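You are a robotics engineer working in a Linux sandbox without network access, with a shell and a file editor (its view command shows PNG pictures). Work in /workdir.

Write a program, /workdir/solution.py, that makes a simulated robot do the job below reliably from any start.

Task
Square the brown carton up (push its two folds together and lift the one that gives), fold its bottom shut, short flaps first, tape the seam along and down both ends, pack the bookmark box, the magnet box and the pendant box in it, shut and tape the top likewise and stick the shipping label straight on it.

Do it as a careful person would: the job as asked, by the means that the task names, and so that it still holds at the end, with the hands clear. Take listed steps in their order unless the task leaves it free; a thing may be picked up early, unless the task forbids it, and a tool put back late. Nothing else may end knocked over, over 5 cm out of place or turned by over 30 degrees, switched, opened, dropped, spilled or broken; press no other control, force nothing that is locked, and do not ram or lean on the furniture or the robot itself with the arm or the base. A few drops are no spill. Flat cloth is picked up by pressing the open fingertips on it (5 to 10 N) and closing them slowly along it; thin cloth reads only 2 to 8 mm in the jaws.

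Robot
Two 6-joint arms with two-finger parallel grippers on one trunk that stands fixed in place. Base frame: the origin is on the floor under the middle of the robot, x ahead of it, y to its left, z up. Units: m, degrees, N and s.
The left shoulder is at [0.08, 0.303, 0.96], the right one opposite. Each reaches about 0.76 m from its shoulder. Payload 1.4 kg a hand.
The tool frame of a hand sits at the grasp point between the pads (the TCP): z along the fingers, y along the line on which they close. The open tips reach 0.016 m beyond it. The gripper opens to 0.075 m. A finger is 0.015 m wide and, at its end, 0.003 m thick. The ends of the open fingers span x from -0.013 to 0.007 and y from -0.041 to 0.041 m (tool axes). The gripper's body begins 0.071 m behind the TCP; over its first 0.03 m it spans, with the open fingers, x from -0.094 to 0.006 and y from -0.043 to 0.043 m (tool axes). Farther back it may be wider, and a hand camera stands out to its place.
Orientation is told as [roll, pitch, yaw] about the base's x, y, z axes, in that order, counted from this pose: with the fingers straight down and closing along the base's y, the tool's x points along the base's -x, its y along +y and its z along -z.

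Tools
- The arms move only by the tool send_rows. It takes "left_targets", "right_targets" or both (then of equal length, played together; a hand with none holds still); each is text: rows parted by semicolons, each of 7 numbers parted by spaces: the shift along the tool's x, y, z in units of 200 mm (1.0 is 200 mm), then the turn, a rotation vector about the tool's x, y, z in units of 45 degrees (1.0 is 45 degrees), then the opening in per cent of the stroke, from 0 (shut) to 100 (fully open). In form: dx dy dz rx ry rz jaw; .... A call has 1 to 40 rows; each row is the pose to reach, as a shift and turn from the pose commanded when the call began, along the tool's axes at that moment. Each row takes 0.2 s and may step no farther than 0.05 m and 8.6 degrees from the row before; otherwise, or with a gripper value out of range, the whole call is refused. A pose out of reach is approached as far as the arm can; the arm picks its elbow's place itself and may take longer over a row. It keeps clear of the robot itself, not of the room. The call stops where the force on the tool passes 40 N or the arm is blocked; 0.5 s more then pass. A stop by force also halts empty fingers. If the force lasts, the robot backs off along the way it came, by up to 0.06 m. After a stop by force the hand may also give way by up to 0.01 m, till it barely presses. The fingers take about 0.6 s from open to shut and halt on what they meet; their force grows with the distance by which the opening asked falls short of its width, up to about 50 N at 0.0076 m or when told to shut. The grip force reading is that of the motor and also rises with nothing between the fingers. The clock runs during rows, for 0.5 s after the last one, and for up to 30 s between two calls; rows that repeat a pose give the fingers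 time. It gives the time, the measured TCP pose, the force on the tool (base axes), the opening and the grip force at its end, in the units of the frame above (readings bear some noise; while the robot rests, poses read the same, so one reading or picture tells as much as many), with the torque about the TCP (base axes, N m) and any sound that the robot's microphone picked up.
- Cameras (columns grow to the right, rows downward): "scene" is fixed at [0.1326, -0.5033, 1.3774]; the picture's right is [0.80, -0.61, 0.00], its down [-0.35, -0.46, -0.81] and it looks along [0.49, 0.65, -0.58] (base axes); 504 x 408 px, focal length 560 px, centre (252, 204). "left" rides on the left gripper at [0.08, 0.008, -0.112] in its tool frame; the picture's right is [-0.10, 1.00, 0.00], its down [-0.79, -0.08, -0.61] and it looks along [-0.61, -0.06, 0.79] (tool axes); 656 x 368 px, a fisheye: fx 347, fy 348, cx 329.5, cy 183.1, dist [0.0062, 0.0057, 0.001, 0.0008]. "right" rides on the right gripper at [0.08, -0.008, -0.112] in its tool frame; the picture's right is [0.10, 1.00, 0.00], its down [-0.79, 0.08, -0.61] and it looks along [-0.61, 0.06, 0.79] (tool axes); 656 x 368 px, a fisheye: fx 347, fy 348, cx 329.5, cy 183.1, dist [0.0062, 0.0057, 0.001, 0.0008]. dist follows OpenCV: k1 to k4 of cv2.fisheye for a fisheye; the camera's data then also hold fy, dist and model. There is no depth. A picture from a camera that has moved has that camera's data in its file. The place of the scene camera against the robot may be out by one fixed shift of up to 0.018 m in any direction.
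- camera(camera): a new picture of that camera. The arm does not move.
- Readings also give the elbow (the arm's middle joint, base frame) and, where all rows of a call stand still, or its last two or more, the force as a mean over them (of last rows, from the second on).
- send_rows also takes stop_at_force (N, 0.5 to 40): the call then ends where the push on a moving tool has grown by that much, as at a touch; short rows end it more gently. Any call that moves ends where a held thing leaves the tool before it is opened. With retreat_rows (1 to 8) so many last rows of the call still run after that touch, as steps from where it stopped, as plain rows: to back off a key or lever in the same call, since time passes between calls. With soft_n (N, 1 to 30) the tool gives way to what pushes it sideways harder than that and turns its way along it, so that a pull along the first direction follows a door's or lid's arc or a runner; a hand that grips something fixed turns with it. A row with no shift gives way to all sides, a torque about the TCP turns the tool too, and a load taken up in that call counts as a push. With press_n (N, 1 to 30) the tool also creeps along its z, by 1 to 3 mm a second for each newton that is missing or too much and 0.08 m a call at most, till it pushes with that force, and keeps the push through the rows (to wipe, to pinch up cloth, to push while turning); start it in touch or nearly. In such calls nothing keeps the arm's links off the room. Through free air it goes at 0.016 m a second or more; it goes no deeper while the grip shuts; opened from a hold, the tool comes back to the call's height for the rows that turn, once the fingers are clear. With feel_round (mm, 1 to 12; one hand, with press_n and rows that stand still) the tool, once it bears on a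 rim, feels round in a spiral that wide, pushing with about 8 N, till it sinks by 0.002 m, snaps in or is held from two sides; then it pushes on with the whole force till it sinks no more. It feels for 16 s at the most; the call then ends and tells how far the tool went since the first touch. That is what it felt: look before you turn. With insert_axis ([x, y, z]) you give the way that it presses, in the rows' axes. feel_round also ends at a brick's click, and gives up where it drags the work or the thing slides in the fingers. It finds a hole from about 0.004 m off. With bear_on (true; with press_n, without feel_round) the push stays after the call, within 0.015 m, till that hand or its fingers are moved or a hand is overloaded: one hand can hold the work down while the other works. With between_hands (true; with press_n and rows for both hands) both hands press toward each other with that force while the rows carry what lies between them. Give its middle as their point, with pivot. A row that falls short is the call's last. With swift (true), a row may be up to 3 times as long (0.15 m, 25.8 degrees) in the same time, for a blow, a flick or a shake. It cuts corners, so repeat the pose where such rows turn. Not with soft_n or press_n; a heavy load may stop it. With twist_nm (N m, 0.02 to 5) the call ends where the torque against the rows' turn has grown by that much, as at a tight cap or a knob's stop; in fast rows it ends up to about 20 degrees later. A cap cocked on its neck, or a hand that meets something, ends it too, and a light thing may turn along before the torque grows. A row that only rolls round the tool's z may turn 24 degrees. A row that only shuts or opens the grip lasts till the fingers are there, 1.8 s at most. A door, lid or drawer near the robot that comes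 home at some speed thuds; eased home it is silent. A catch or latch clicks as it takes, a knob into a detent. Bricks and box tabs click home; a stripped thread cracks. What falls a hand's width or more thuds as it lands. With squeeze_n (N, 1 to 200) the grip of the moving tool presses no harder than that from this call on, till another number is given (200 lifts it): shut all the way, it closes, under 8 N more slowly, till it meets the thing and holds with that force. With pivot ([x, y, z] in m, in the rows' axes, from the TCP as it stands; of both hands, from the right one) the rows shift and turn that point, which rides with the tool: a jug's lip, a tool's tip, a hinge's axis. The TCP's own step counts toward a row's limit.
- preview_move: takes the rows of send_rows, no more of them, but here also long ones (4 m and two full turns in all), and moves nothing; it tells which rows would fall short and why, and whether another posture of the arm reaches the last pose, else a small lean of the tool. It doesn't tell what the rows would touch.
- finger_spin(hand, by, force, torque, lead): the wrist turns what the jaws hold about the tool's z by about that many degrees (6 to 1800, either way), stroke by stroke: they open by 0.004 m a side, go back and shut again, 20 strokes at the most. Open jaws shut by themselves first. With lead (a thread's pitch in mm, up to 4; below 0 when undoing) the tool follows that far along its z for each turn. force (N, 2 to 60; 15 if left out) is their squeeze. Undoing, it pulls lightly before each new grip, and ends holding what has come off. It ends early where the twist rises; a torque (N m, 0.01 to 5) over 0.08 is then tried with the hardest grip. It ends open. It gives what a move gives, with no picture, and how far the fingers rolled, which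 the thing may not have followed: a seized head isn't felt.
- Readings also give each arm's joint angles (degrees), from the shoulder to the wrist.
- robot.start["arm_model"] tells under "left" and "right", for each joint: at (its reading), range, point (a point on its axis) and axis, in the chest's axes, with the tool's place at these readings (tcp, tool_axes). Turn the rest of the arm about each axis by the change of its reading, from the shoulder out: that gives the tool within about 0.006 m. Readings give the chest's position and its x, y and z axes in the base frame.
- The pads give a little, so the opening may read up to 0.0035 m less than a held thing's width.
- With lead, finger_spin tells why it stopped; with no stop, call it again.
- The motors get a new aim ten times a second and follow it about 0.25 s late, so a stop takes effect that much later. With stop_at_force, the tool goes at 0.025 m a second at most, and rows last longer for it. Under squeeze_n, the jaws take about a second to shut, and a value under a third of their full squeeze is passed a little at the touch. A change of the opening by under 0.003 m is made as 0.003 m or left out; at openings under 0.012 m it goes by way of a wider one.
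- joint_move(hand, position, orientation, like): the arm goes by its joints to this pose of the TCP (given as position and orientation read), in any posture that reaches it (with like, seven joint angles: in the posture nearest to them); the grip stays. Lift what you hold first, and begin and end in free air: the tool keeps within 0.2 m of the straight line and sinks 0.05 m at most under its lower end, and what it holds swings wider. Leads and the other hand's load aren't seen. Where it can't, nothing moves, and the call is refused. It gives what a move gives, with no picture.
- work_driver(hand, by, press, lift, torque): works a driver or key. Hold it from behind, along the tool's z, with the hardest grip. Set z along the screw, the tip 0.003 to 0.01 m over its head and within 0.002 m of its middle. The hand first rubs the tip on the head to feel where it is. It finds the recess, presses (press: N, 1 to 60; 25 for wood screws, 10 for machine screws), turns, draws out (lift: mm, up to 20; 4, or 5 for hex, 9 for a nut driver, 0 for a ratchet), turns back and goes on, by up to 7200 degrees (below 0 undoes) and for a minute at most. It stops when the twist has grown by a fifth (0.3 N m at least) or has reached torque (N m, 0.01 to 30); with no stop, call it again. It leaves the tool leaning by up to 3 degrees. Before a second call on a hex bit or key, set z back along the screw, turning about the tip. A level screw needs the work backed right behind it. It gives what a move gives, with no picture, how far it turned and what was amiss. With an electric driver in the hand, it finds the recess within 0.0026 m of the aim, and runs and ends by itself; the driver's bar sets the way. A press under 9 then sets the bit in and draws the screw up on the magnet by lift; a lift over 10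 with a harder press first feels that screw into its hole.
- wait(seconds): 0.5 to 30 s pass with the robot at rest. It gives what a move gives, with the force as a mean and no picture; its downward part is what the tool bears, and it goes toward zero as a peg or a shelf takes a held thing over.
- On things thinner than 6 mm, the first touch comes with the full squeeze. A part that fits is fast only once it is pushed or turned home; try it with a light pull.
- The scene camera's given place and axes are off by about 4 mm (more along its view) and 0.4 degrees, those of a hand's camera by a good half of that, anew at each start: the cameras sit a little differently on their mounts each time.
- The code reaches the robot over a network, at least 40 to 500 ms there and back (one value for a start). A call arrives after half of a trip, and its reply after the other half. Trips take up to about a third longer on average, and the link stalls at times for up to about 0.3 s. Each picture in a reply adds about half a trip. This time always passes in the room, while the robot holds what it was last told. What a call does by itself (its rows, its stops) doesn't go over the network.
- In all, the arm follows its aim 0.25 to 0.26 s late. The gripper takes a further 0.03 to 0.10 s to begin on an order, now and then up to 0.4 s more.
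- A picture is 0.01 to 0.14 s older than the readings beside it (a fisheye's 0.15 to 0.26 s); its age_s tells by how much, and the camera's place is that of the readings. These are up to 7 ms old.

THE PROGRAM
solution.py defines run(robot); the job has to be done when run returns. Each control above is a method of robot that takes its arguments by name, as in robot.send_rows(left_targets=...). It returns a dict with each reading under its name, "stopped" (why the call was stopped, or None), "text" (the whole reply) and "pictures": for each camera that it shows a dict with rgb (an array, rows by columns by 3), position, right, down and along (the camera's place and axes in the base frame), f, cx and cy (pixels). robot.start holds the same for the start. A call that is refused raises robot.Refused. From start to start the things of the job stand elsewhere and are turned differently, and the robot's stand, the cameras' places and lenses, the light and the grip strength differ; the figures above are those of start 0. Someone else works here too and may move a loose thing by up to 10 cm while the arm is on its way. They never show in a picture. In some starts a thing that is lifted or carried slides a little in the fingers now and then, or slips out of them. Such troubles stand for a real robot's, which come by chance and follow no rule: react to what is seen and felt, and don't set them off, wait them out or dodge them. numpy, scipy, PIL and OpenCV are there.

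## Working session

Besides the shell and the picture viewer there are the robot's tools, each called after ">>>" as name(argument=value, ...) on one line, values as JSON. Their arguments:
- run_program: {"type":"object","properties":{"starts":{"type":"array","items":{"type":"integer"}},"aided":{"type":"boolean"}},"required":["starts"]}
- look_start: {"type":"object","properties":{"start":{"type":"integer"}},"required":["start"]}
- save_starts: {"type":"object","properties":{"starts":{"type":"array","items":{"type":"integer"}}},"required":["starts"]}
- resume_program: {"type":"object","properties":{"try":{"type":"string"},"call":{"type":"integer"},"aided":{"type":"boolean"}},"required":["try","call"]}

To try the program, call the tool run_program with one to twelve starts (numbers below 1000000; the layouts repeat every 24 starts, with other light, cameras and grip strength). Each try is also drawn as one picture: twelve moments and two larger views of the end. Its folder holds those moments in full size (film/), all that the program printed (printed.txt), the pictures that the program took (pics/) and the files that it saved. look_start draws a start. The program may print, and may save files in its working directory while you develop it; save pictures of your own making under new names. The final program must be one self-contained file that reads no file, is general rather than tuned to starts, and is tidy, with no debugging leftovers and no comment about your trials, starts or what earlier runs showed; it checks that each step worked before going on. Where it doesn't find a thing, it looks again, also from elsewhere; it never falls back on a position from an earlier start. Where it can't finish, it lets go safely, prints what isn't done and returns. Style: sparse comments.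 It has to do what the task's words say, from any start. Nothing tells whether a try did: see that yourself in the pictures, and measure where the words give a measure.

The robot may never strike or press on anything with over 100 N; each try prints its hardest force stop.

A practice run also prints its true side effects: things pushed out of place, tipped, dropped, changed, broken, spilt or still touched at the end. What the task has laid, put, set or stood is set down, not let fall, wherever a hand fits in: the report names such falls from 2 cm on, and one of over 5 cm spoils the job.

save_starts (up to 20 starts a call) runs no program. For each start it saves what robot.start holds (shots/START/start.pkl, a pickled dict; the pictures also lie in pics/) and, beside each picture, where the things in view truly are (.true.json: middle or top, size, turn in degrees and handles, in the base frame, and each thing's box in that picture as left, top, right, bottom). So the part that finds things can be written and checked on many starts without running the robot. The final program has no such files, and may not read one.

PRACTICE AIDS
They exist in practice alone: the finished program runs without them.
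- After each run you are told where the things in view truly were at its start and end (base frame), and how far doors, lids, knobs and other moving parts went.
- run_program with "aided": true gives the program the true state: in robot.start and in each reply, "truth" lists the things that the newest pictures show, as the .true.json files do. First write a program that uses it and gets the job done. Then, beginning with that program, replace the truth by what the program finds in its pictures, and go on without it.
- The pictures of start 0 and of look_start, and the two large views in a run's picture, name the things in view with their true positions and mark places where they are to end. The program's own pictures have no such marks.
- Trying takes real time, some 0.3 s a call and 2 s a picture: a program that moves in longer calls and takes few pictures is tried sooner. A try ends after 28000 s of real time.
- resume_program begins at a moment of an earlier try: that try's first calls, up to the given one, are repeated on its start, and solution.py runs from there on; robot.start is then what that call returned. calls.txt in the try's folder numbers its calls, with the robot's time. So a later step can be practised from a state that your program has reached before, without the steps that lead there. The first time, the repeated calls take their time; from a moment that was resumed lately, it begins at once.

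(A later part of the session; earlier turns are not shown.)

```bash
cd /workdir; cat sl.sh; for s in 1054 1078; do echo "#### $s"; sed -n '/^-- 3/,$p' runs/112_start$s/log.txt | grep -v "^      fit\|merit" | cut -c1-170 | head -62; done
```

```text
#!/bin/bash
# sl.sh RUN START STEP
awk "/^-- $3 /,/^== $3 /" /workdir/runs/$1_start$2/log.txt | grep -v "${X:-zzzz}" | sed 's/  */ /g' | cut -c1-${W:-170} | head -${T:-40}
#### 1054
-- 3 standing it bottom up 07:05:32
   pitches [[30, 30, 30, 28, 25, 22, 20, 20, 20, 20], [30, 30, 30, 28, 25, 22, 20, 20, 20, 20]]
[#215 407s] squeezed | l p=[ 0.429 -0.173  0.835] e=[ 4.  7. -5.] F=[1.6 2.7 0.1] o=0.0 | r p=[ 0.36  -0.402  0.835] e=[ 1. -8. -3.] F=[-0.9 -4.5 -1.1] o=0.0
   carton true-in-frame [-61. -43. 168.] yaw 18.2 z-axis [0.92 0.03 0.38] lW=82 | b -27 -5 -2.0 | m -27 -0 -1.0 | p -28 2 -2.0 | gun -28 5 -2.2
[#217 411s] top | l p=[ 0.387 -0.116  0.947] e=[  1.  10. -10.] F=[ 2.1  2.  -0.2] o=0.0 | r p=[ 0.383 -0.355  0.947] e=[ 2. -8. -4.] F=[-1.9 -2.2 -1.1] o=0.0
   carton true-in-frame [-82.   3. 141.] yaw 20.0 z-axis [0.98 0.06 0.17] lW=82 | b -27 -5 -2.0 | m -27 -0 -1.0 | p -28 2 -2.0 | gun -28 5 -2.2
[#219 414s] top | l p=[ 0.44 -0.11  0.92] e=[ 2.  9. -8.] F=[-3.4  5.2 -1.5] o=0.0 | r p=[ 0.443 -0.349  0.917] e=[ 3. -8. -4.] F=[-1.6 -2.  -0.2] o=0.0
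   carton true-in-frame [ -4.  16. 126.] yaw 4.6 z-axis [1.   0.09 0.  ] lW=81 | b -27 -5 -2.0 | m -27 -0 -1.0 | p -28 2 -2.0 | gun -28 5 -2.2
   carton true-in-frame [ -3.  15. 126.] yaw 5.4 z-axis [1.   0.09 0.  ] lW=81 | b -27 -5 -2.0 | m -27 -0 -1.0 | p -28 2 -2.0 | gun -28 5 -2.2
   cpu 2
== 3 done at call 234, 432 s
-- 4 shutting its bottom 07:06:01
[#240 465s] short | l p=[ 0.42  -0.13   0.889] e=[  3. -17.   3.] F=[ 2.5 -5.9  1.4] o=0.0 | r p=[ 0.413 -0.313  0.895] e=[-1. 13.  1.] F=[2.  2.7 1.3] o=0.0
       lb=150 lW=88 rb=153
     goal 12 F [3. 3.] [14. 13.] kb=9 fb=8 lb=92 lW=92 rb=93
     goal 25 F [2. 2.] [20. 20.] kb=15 fb=14 lb=91 lW=92 rb=93
     goal 32 F [2.6 2.6] [24. 26.] kb=20 fb=19 lb=91 lW=92 rb=93
     goal 33 F [4.1 3.7] [27. 30.] kb=24 fb=21 lb=91 lW=92 rb=93
     goal 36 F [4.9 3.9] [31. 32.] kb=25 fb=24 lb=91 lW=92 rb=93
     goal 40 F [5.5 4.3] [37. 34.] kb=26 fb=30 lb=91 lW=92 rb=93
     goal 43 F [5.7 5.1] [41. 36.] kb=29 fb=34 lb=91 lW=92 rb=93
     goal 45 F [5.6 6. ] [43. 41.] kb=32 fb=36 lb=91 lW=92 rb=93
     goal 50 F [5.4 6.2] [47. 46.] kb=38 fb=41 lb=91 lW=91 rb=93
     goal 55 F [5.5 6.5] [52. 51.] kb=42 fb=46 lb=91 lW=91 rb=93
     goal 63 F [5.6 6.8] [61. 64.] kb=58 fb=54 lb=91 lW=90 rb=93
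     goal 73 F [5.1 5.7] [69. 75.] kb=71 fb=62 lb=91 lW=89 rb=93
     goal 81 F [5.  4.4] [79. 81.] kb=78 fb=70 lb=91 lW=89 rb=93
     goal 91 F [4.6 3.6] [88. 89.] kb=86 fb=76 lb=91 lW=89 rb=93
   pitches [[20, 20, 20, 20, 20], [20, 20, 20, 20, 20]]
[#290 529s] squeezed | l p=[ 0.443 -0.096  0.918] e=[ 3.  9. -6.] F=[ 0.4  5.4 -0.4] o=0.0 | r p=[ 0.419 -0.335  0.915] e=[ 2. -9. -6.] F=[ 1.2 -4.7 -0.8] o=0.0
   carton true-in-frame [ -6.  18. 126.] yaw -1.3 z-axis [1.   0.04 0.  ] kb=50 fb=44 lb=91 lW=88 rb=93 | b -27 -5 -2.0 | m -27 -0 -1.0 | p -28 2 -2.0 | gun -28 5 -2.2
   cpu 4
== 4 done at call 301, 543 s
-- 5 taping its bottom 07:07:46
  Failed the tape gun cannot be taken None [ 0.08  -0.714  0.89 ]
  Failed the tape gun cannot be taken None [ 0.082 -0.712  0.89 ]
  Failed the tape gun cannot be taken None [ 0.08  -0.713  0.891]
Traceback (most recent call last):
  File "/workdir/dev.py", line 94, in devrun
  File "/workdir/src/m_job.py", line 588, in attempt
  File "/workdir/src/m_job.py", line 610, in <lambda>
  File "/workdir/src/m_job.py", line 370, in seal
  File "/workdir/src/l_gun.py", line 306, in tape
  File "/workdir/src/l_gun.py", line 196, in hold_gun
dev.Failed: the tape gun cannot be taken
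[#358 627s] END | l p=[ 0.323 -0.116  1.024] e=[-1.  2.  1.] F=[ 0.8 -0.7  0.6] o=0.0 | r p=[ 0.08  -0.713  0.891] e=[-0.  1.  1.] F=[-0.4  2.6 -0.9] o=75.0
   carton true-in-frame [ -5.  16. 126.] yaw -1.0 z-axis [1.   0.04 0.  ] kb=50 fb=44 lb=91 lW=88 rb=93 | b -27 -5 -2.0 | m -27 -0 -1.0 | p -28 2 -2.0 | gun -26 3 -0.9
#### 1078
-- 3 standing it bottom up 07:05:50
   pitches [[30, 30, 30, 28, 25, 22, 20, 20, 20, 20], [30, 30, 30, 28, 25, 22, 20, 20, 20, 20]]
[#234 419s] squeezed | l p=[ 0.435 -0.181  0.835] e=[ 5.  7. -5.] F=[-0.4  5.   0.6] o=0.0 | r p=[ 0.359 -0.409  0.835] e=[-1. -8. -4.] F=[ 0.1 -3.9 -1. ] o=0.0
   carton true-in-frame [-79. -53. 166.] yaw 23.8 z-axis [0.99 0.12 0.01] lW=80 | b -25 -5 2.0 | m -22 -3 -1.0 | p -22 -4 -1.0 | gun -20 1 -0.3
[#236 423s] top | l p=[ 0.388 -0.101  0.945] e=[ -1.  11. -13.] F=[2.1 2.6 0.5] o=0.0 | r p=[ 0.402 -0.341  0.946] e=[ 4. -8. -5.] F=[-1.7 -2.6 -0.3] o=0.0
   carton true-in-frame [-109.   -2.  137.] yaw 26.1 z-axis [0.98 0.15 0.1 ] lW=80 | b -25 -5 2.0 | m -22 -3 -1.0 | p -22 -4 -1.0 | gun -20 1 -0.3
[#238 425s] top | l p=[ 0.44  -0.09   0.918] e=[ -1.  10. -10.] F=[-3.5  4.6 -0.4] o=0.0 | r p=[ 0.463 -0.329  0.917] e=[ 5. -8. -4.] F=[-1.1 -2.5 -1. ] o=0.0
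   carton true-in-frame [ -3.  13. 126.] yaw 6.7 z-axis [0.98 0.2  0.  ] lW=79 | b -25 -5 2.0 | m -22 -3 -1.0 | p -22 -4 -1.0 | gun -20 1 -0.3
[#255 457s] racked | l p=[ 0.421 -0.085  0.874] e=[ 0.  4. -2.] F=[-1.8  2.4 -0.5] o=0.0 | r p=[ 0.473 -0.325  0.867] e=[-1. -2. -4.] F=[ 2.6 -1.5 -1.4] o=0.0
   carton true-in-frame [ -7.   8. 126.] yaw 4.9 z-axis [0.99 0.16 0.  ] lW=85 | b -25 -5 2.0 | m -22 -3 -1.0 | p -22 -4 -1.0 | gun -20 1 -0.3
[#257 460s] racked | l p=[ 0.419 -0.048  0.865] e=[ 1.  1. -2.] F=[ 2.2 -0.7 -0.9] o=0.0 | r p=[ 0.479 -0.362  0.867] e=[-2.  1. -0.] F=[-1.7  1.2 -0.2] o=0.0
   carton true-in-frame [ -7.   8. 126.] yaw 4.9 z-axis [0.99 0.16 0.  ] lW=85 | b -25 -5 2.0 | m -22 -3 -1.0 | p -22 -4 -1.0 | gun -20 1 -0.3
   carton true-in-frame [ -2.  14. 126.] yaw 3.0 z-axis [0.99 0.16 0.  ] lW=85 | b -25 -5 2.0 | m -22 -3 -1.0 | p -22 -4 -1.0 | gun -20 1 -0.3
   cpu 4
== 3 done at call 265, 469 s
-- 4 shutting its bottom 07:06:37
[#271 505s] short | l p=[ 0.415 -0.109  0.889] e=[  5. -17.   3.] F=[ 2.7 -6.7  0.7] o=0.0 | r p=[ 0.43  -0.293  0.895] e=[-2. 13.  1.] F=[0.1 3.9 0.3] o=0.0
       lb=154 lW=87 rb=154
     goal 12 F [3. 3.] [13. 13.] kb=9 fb=9 lb=94 lW=88 rb=94
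     goal 25 F [2. 2.] [18. 20.] kb=14 fb=14 lb=94 lW=89 rb=94
     goal 30 F [3.2 2.8] [23. 24.] kb=18 fb=19 lb=94 lW=89 rb=94
     goal 32 F [4.4 3.8] [27. 28.] kb=22 fb=22 lb=94 lW=88 rb=94
     goal 36 F [5.  4.2] [32. 33.] kb=26 fb=27 lb=94 lW=88 rb=94
     goal 41 F [5.2 4.2] [39. 35.] kb=26 fb=34 lb=94 lW=87 rb=94
     goal 44 F [5.1 4.9] [41. 37.] kb=26 fb=38 lb=94 lW=87 rb=94
     goal 46 F [5.4 6. ] [44. 40.] kb=29 fb=40 lb=94 lW=87 rb=94
     goal 49 F [5.3 6.7] [46. 45.] kb=30 fb=43 lb=94 lW=87 rb=94
     goal 54 F [5.4 7. ] [53. 50.] kb=31 fb=52 lb=94 lW=87 rb=94
     goal 62 F [4.9 7.1] [65. 60.] kb=26 fb=65 ft=3 lb=94 lW=88 rb=94
     goal 72 F [3.3 6.5] [74. 68.] kb=23 kt=-2 fb=73 ft=3 lb=94 lW=88 rb=94
   holder left [-0.01  -0.031]
   pitches [[20, 20, 20, 20, 20], [20, 20, 20, 20, 20]]
[#316 551s] squeezed | l p=[ 0.429 -0.075  0.918] e=[ 2. 10. -6.] F=[0.9 5.  0.5] o=0.0 | r p=[ 0.393 -0.314  0.915] e=[-0. -8. -5.] F=[ 1.  -4.3 -1. ] o=0.0
   pitches [[20, 20, 20, 20, 20], [20, 20, 20, 20, 20]]
[#335 578s] squeezed | l p=[ 0.434 -0.058  0.917] e=[ 3.  9. -5.] F=[-0.6  6.6 -1.1] o=0.0 | r p=[ 0.384 -0.294  0.915] e=[ 1. -7. -4.] F=[-2.4 -3.7 -0.6] o=0.0
[#350 603s] held | l p=[ 0.414 -0.189  0.925] e=[ 11. -25.  24.] F=[-0.8 -0.4  6.5] o=0.0 | r p=[ 0.505 -0.214  0.985] e=[2. 2. 0.] F=[ 2.5 -1.   0.2] o=0.0
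   carton true-in-frame [-11.  -2. 129.] yaw -1.1 z-axis [1.   0.06 0.01] kb=14 fb=90 lb=94 lW=87 rb=93 | b -25 -5 2.0 | m -22 -3 -1.0 | p -22 -4 -1.0 | gun -20 1 -0.3
     goal 32 F [3.] [33.] kb=18 fb=90 lb=94 lW=88 rb=93
     goal 42 F [2.] [34.] kb=18 fb=90 ft=2 lb=94 lW=88 rb=93
     goal 43 F [3.6] [36.] kb=19 fb=90 ft=3 lb=94 lW=88 rb=93
     goal 45 F [4.9] [38.] kb=19 fb=90 ft=3 lb=94 lW=88 rb=93
     goal 47 F [6.2] [44.] kb=22 fb=90 ft=4 lb=94 lW=89 rb=93
     goal 53 F [6.2] [45.] kb=23 fb=90 ft=4 lb=94 lW=89 rb=93
     goal 54 F [7.8] [46.] kb=23 fb=90 ft=4 lb=94 lW=89 rb=93
     goal 55 F [9.4] [46.] kb=23 fb=90 ft=4 lb=94 lW=89 rb=93
     goal 55 F [10.3] [47.] kb=23 fb=90 ft=4 lb=94 lW=89 rb=93
     goal 56 F [10.7] [47.] kb=23 fb=90 ft=4 lb=94 lW=89 rb=93
     goal 56 F [10.7] [47.] kb=23 fb=90 ft=4 lb=94 lW=89 rb=93
     goal 56 F [10.7] [47.] kb=23 fb=90 ft=4 lb=94 lW=89 rb=93
     goal 56 F [10.7] [47.] kb=23 fb=90 ft=4 lb=94 lW=89 rb=93
     goal 56 F [10.7] [47.] kb=23 fb=90 ft=4 lb=94 lW=89 rb=93
     goal 56 F [10.7] [47.] kb=23 fb=90 ft=4 lb=94 lW=89 rb=93
     goal 56 F [10.7] [47.] kb=23 fb=90 ft=4 lb=94 lW=89 rb=93
     goal 56 F [10.7] [47.] kb=23 fb=90 ft=4 lb=94 lW=89 rb=93
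     goal 56 F [10.7] [47.] kb=23 fb=90 ft=4 lb=94 lW=89 rb=93
     goal 56 F [10.7] [47.] kb=23 fb=90 ft=4 lb=94 lW=89 rb=93
     goal 56 F [10.7] [47.] kb=23 fb=90 ft=4 lb=94 lW=89 rb=93
     goal 56 F [10.7] [47.] kb=23 fb=90 ft=4 lb=94 lW=89 rb=93
     goal 56 F [10.7] [47.] kb=23 fb=90 ft=4 lb=94 lW=89 rb=93
     goal 56 F [10.7] [47.] kb=23 fb=90 ft=4 lb=94 lW=89 rb=93
     goal 56 F [10.7] [47.] kb=23 fb=90 ft=4 lb=94 lW=89 rb=93
     goal 56 F [10.7] [47.] kb=23 fb=90 ft=4 lb=94 lW=89 rb=93
```

```bash
cd /workdir && sed -n '/^-- 3/,$p' runs/112_start1030/log.txt | grep -v "^      fit\|merit\|goal \|roll \|true lat\|heard" | sed 's/| b .*//; s/  */ /g' | cut -c1-175 | head -90
```

```text
-- 3 standing it bottom up 07:05:48
 pitches [[30, 30, 30, 28, 25, 22, 20, 20, 20, 20], [30, 30, 30, 28, 25, 22, 20, 20, 20, 20]]
[#206 448s] squeezed | l p=[ 0.433 -0.172 0.833] e=[ 5. 9. -7.] F=[-0.8 4.7 0.5] o=0.0 | r p=[ 0.364 -0.406 0.833] e=[ 1. -10. -5.] F=[-0.1 -4.6 0. ] o=0.0
 carton true-in-frame [-71. -39. 167.] yaw 22.2 z-axis [0.94 0.11 0.32] lW=82 | p -74 -8 5.8 
[#208 452s] top | l p=[ 0.388 -0.109 0.944] e=[ -1. 12. -14.] F=[ 0.9 2.8 -0.5] o=0.0 | r p=[ 0.401 -0.351 0.944] e=[ 4. -10. -7.] F=[-1.1 -2.6 -0.8] o=0.0
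 carton true-in-frame [-96. 8. 141.] yaw 23.8 z-axis [0.98 0.13 0.17] lW=81 | p -74 -8 5.8 
[#210 456s] top | l p=[ 0.441 -0.099 0.919] e=[ 0. 11. -9.] F=[-3.2 6. 0.1] o=0.0 | r p=[ 0.462 -0.341 0.916] e=[ 4. -10. -6.] F=[-1.3 -2.1 -1.8] o=0.0
 carton true-in-frame [ -8. 13. 126.] yaw 6.4 z-axis [0.98 0.18 0. ] lW=81 | p -74 -8 5.8 
 carton true-in-frame [ -8. 14. 126.] yaw 6.4 z-axis [0.98 0.18 0. ] lW=81 | p -74 -8 5.8 
 cpu 2
== 3 done at call 225, 486 s
-- 4 shutting its bottom 07:06:25
[#231 522s] short | l p=[ 0.426 -0.123 0.889] e=[ 5. -15. 4.] F=[-0.7 -1. 0.6] o=0.0 | r p=[ 0.433 -0.31 0.893] e=[-0. 11. -1.] F=[-1.2 3.3 0.6] o=0.0
 ft=2 lb=147 lW=90 rb=158
 holder left [-0.01 -0.005]
 pitches [[20, 20, 20, 20, 20], [20, 20, 20, 20, 20]]
[#278 592s] squeezed | l p=[ 0.444 -0.087 0.917] e=[ 1. 11. -8.] F=[-2.3 5.4 -0.8] o=0.0 | r p=[ 0.44 -0.33 0.913] e=[ 3. -12. -7.] F=[ 0.2 -3.5 -1.6] o=0.0
[#293 622s] held | l p=[ 0.414 -0.196 0.925] e=[ 13. -21. 24.] F=[-0.2 -0.9 8.5] o=0.0 | r p=[ 0.501 -0.224 0.982] e=[ 0. 2. -3.] F=[2.2 0.3 1.3] o=0.0
 carton true-in-frame [-16. 13. 126.] yaw 2.3 z-axis [0.99 0.11 0. ] kb=37 kt=6 fb=90 lb=90 lW=87 rb=96 | p -74 -8 5.8 
 carton true-in-frame [-10. 14. 126.] yaw 1.0 z-axis [0.99 0.11 0. ] kb=51 kt=6 fb=53 lb=89 lW=88 rb=96 | p -74 -8 5.8 
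 cpu 5
== 4 done at call 315, 659 s
-- 5 taping its bottom 07:09:03
 steadying (0.02986551204017746, 86) [ -0.008 -0.051 -21.751 43.45 -39.856]
 aside [ 45. -25.] 0.05187339733293884
 taped True kb=90 kt=6 fb=90 lb=90 lW=88 rb=96
 tape left 5/5 [0.348 0.685 0.655 0.353]
 tape left 15/15 [0.323 0.691 0.673 0.33 ]
 tape right 15/15 [0.377 0.765 0.749 0.369]
 carton true-in-frame [-10. 15. 126.] yaw 0.8 z-axis [0.99 0.11 0. ] kb=90 kt=6 fb=90 lb=90 lW=88 rb=96 | p -74 -8 5.8 
 cpu 4
== 5 done at call 373, 814 s
-- 6 turning it over 07:12:03
 pitches [[25, 25, 25, 25, 25, 25, 25, 25], [25, 25, 25, 25, 25, 25, 25, 25]]
[#376 824s] squeezed | l p=[ 0.379 -0.106 0.873] e=[ -0. 11. -10.] F=[-2.4 6.2 0.9] o=0.0 | r p=[ 0.401 -0.348 0.868] e=[ 6. -10. -6.] F=[ 2.3 -5.6 0.3] o=0.0
 carton true-in-frame [-14. 57. 138.] yaw 1.0 z-axis [ 0.01 0.07 -1. ] kb=90 kt=5 fb=90 lb=90 lW=88 rb=94 | p -74 -8 5.8 
[#378 828s] top | l p=[ 0.465 -0.096 0.944] e=[ 2. 12. -9.] F=[-2.8 5. -1.2] o=0.0 | r p=[ 0.481 -0.34 0.94 ] e=[ 4. -11. -6.] F=[-3.1 -2.5 -1.9] o=0.0
 carton true-in-frame [-15. 60. 87.] yaw 1.3 z-axis [ 0.01 0.07 -1. ] kb=90 kt=5 fb=90 lb=90 lW=88 rb=94 | p -74 -8 5.8 
[#380 831s] top | l p=[ 0.467 -0.095 0.892] e=[ 1. 13. -10.] F=[-0.4 2.8 1. ] o=0.0 | r p=[ 0.484 -0.338 0.889] e=[ 4. -10. -5.] F=[-0.4 -4.1 -0.2] o=0.0
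 tape right 0/15 [0.323 0.335 0.341 0.343]
 tape left 2/15 [0.357 0.36 0.342 0.337]
 tape right 15/15 [0.351 0.709 0.629 0.278]
 tape left 15/15 [0.34 0.604 0.583 0.337]
 tape right 0/15 [0.365 0.344 0.351 0.35 ]
 tape left 0/15 [0.369 0.36 0.344 0.339]
 carton true-in-frame [-9. 49. 79.] yaw 0.4 z-axis [ 0. -0. -1.] kb=90 kt=5 fb=90 lb=90 lW=88 rb=94 | p -74 -8 5.8 
 pitches [[32, 32, 32, 30, 18, 18, 18], [32, 32, 32, 30, 18, 18, 18]]
[#397 862s] squeezed | l p=[ 0.445 -0.097 0.835] e=[ 2. 12. -9.] F=[-0.7 4.7 -0.3] o=0.0 | r p=[ 0.466 -0.339 0.828] e=[ 6. -10. -6.] F=[-1.5 -3.8 -0.2] o=0.0
 carton true-in-frame [-12. 28. 105.] yaw 2.8 z-axis [-0.99 -0.14 -0.05] kb=90 kt=5 fb=90 lb=90 lW=88 rb=94 | p -74 -8 5.8 
[#399 864s] top | l p=[ 0.455 -0.096 0.888] e=[ 2. 13. -13.] F=[ 0.2 4. -0.6] o=0.0 | r p=[ 0.473 -0.339 0.884] e=[ 4. -11. -7.] F=[-0.6 -4.1 -1.3] o=0.0
 carton true-in-frame [-11. 10. 70.] yaw 1.8 z-axis [-0.99 -0.14 0.1 ] kb=90 kt=5 fb=90 lb=90 lW=88 rb=94 | p -74 -8 5.8 
[#401 868s] top | l p=[ 0.444 -0.097 0.851] e=[ 1. 12. -8.] F=[0. 4.7 0.6] o=0.0 | r p=[ 0.46 -0.341 0.847] e=[ 3. -10. -5.] F=[-0.5 -4.7 -0.2] o=0.0
 tape right 0/15 [0.35 0.347 0.347 0.344]
 tape left 0/15 [0.345 0.341 0.343 0.34 ]
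 tape right 0/15 [0.355 0.347 0.346 0.349]
 tape left 0/15 [0.346 0.329 0.343 0.343]
 tape right 15/15 [0.349 0.461 0.461 0.361]
 tape left 15/15 [0.375 0.591 0.595 0.344]
 carton true-in-frame [-7. 14. 52.] yaw 1.5 z-axis [-0.99 -0.13 0. ] kb=90 kt=5 fb=90 lb=90 lW=88 rb=93 | p -74 -8 5.8 
[#412 894s] feel | r p=[ 0.455 -0.246 0.874] e=[ 0. 1. -1.] F=[-1.9 -0.1 -0.1] o=0.0
 carton true-in-frame [-3. 10. 52.] yaw 1.2 z-axis [-0.99 -0.13 0. ] kb=90 kt=5 fb=90 lb=90 lW=88 rb=93 | p -74 -8 5.8 
 cpu 4
== 6 done at call 420, 906 s
-- 7 packing the bookmark box 07:13:12
 box bookmark 1 0.93 [-3. 1.5 -3. ] 0.55 0.62
[#429 928s] pick bookmark (0, -7, 0.016) | r p=[ 0.129 -0.826 0.77 ] e=[ 2. -1. 4.] F=[0.1 0.4 0.4] o=69.0
[#434 955s] seat | r p=[ 0.497 -0.223 0.778] e=[-0. -1. -1.] F=[ 1.8 0.7 -0.1] o=44.2
 inside bookmark 0.92
 carton true-in-frame [-3. 14. 52.] yaw 0.3 z-axis [-0.99 -0.11 0. ] kb=90 kt=5 fb=90 lb=90 lW=88 rb=90 | p -74 -8 5.8 | m -24 -5 -2.0 | gun -30 3 -1.0
 cpu 1
== 7 done at call 441, 966 s
-- 8 packing the magnet box 07:14:03
 box magnet 1 0.85 [-1.5 0. 0. ] 0.98 0.48
[#449 986s] pick magnet (0, -7, 0.016) | r p=[ 0.354 -0.656 0.772] e=[ 0. -0. 3.] F=[-0.4 2.6 1.5] o=74.9
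[#453 1010s] seat | r p=[ 0.435 -0.23 0.786] e=[ 0. 1. -1.] F=[-0.1 0.5 0.3] o=51.2
 inside magnet 0.53
 carton true-in-frame [-6. 9. 52.] yaw 1.5 z-axis [-0.99 -0.11 0. ] kb=90 kt=5 fb=90 lb=90 lW=88 rb=90 | p -74 -8 5.8 | gun -30 3 -1.0
 cpu 1
== 8 done at call 460, 1020 s
-- 9 packing the pendant box 07:14:48
 box pendant 1 0.52 [10.5 1.5 4. ] 1.00 0.31
 box pendant 1 0.55 [ 1.5 -19.5 4. ] 1.00 0.26
 sidestep 1128.569091796875 0.001999999999999981
[#474 1050s] pick pendant (173, 36, 0.0) | r p=[ 0.515 -0.561 0.772] e=[ 1. -1. 2.] F=[ 0.4 -0.2 0.5] o=74.9
 box pendant 1 0.85 [-1.5 -1.5 -3. ] 1.00 0.42
[#485 1074s] pick pendant (90, -7, 0.016) | r p=[ 0.492 -0.51 0.771] e=[ 0. -2. 1.] F=[-2.3 1.2 0. ] o=74.9
[#489 1096s] seat | r p=[ 0.441 -0.233 0.812] e=[ 0. -1. -0.] F=[0.4 0.3 1. ] o=53.1
 inside pendant 0.62
 carton true-in-frame [-7. 12. 52.] yaw 1.8 z-axis [-0.99 -0.11 0. ] kb=90 kt=5 fb=90 lb=90 lW=88 rb=90 | gun -30 3 -1.0
 cpu 2
```

```bash
cd /workdir && ls && wc -l src/*
```

```text
__pycache__
build.py
crop.py
d1.py
dev.py
dry.out
dry.py
dry.txt
e1.py
e2.py
e3.py
e4.py
e5.py
e6.py
e7.py
e8.py
e9.py
ed.py
ends.py
fp.py
go.sh
guns.pkl
jx.py
layouts.pkl
lf.py
lg.sh
lift.py
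marks.pkl
mont.py
o1.txt
o2.txt
olddev.py
pics
pics.py
real_105.py
recog.pkl
rl.py
runs
sh.sh
shots
sl.sh
solution.py
src
src_ctx10
src_ctx11
src_ctx12
src_ctx13
src_ctx14
src_ctx15
src_ctx16
src_ctx17
src_ctx18
src_ctx19
src_ctx20
src_ctx7
src_ctx9
start0
su.py
sum.sh
t1.py
t10.py
t100.py
t101.py
t102.py
t103.py
t104.py
t105.py
t106.py
t11.py
t12.py
t13.py
t14.py
t15.py
t16.py
t17.py
t18.py
t19.py
t2.py
t20.py
t21.py
t22.py
t23.py
t3.py
t30.py
t31.py
t32.py
t33.py
t34.py
t35.py
t36.py
t37.py
t38.py
t39.py
t4.py
t40.py
t41.py
t42.py
t43.py
t44.py
t45.py
t46.py
t47.py
t48.py
t49.py
t5.py
t50.py
t51.py
t52.py
t53.py
t54.py
t55.py
t56.py
t57.py
t58.py
t59.py
t5b.py
t6.py
t60.py
t61.py
t62.py
t63.py
t64.py
t65.py
t66.py
t67.py
t68.py
t69.py
t7.py
t70.py
t71.py
t72.py
t73.py
t73b.py
t74.py
t75.py
t76.py
t77.py
t78.py
t8.py
t80.py
t81.py
t82.py
t83.py
t84.py
t85.py
t86.py
t87.py
t88.py
t89.py
t9.py
t90.py
t91.py
t92.py
t93.py
t94.py
t95.py
t96.py
t97.py
t98.py
t99.py
tx.py
v
   118 src/a_base.py
    89 src/b_arm.py
    84 src/c_cam.py
   140 src/d_rig.py
   114 src/e_space.py
   138 src/f_fit.py
   304 src/g_things.py
    97 src/h_calib.py
   236 src/i_poses.py
   276 src/j_place.py
   256 src/k_boxes.py
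   315 src/l_gun.py
   633 src/m_job.py
  2800 total
```

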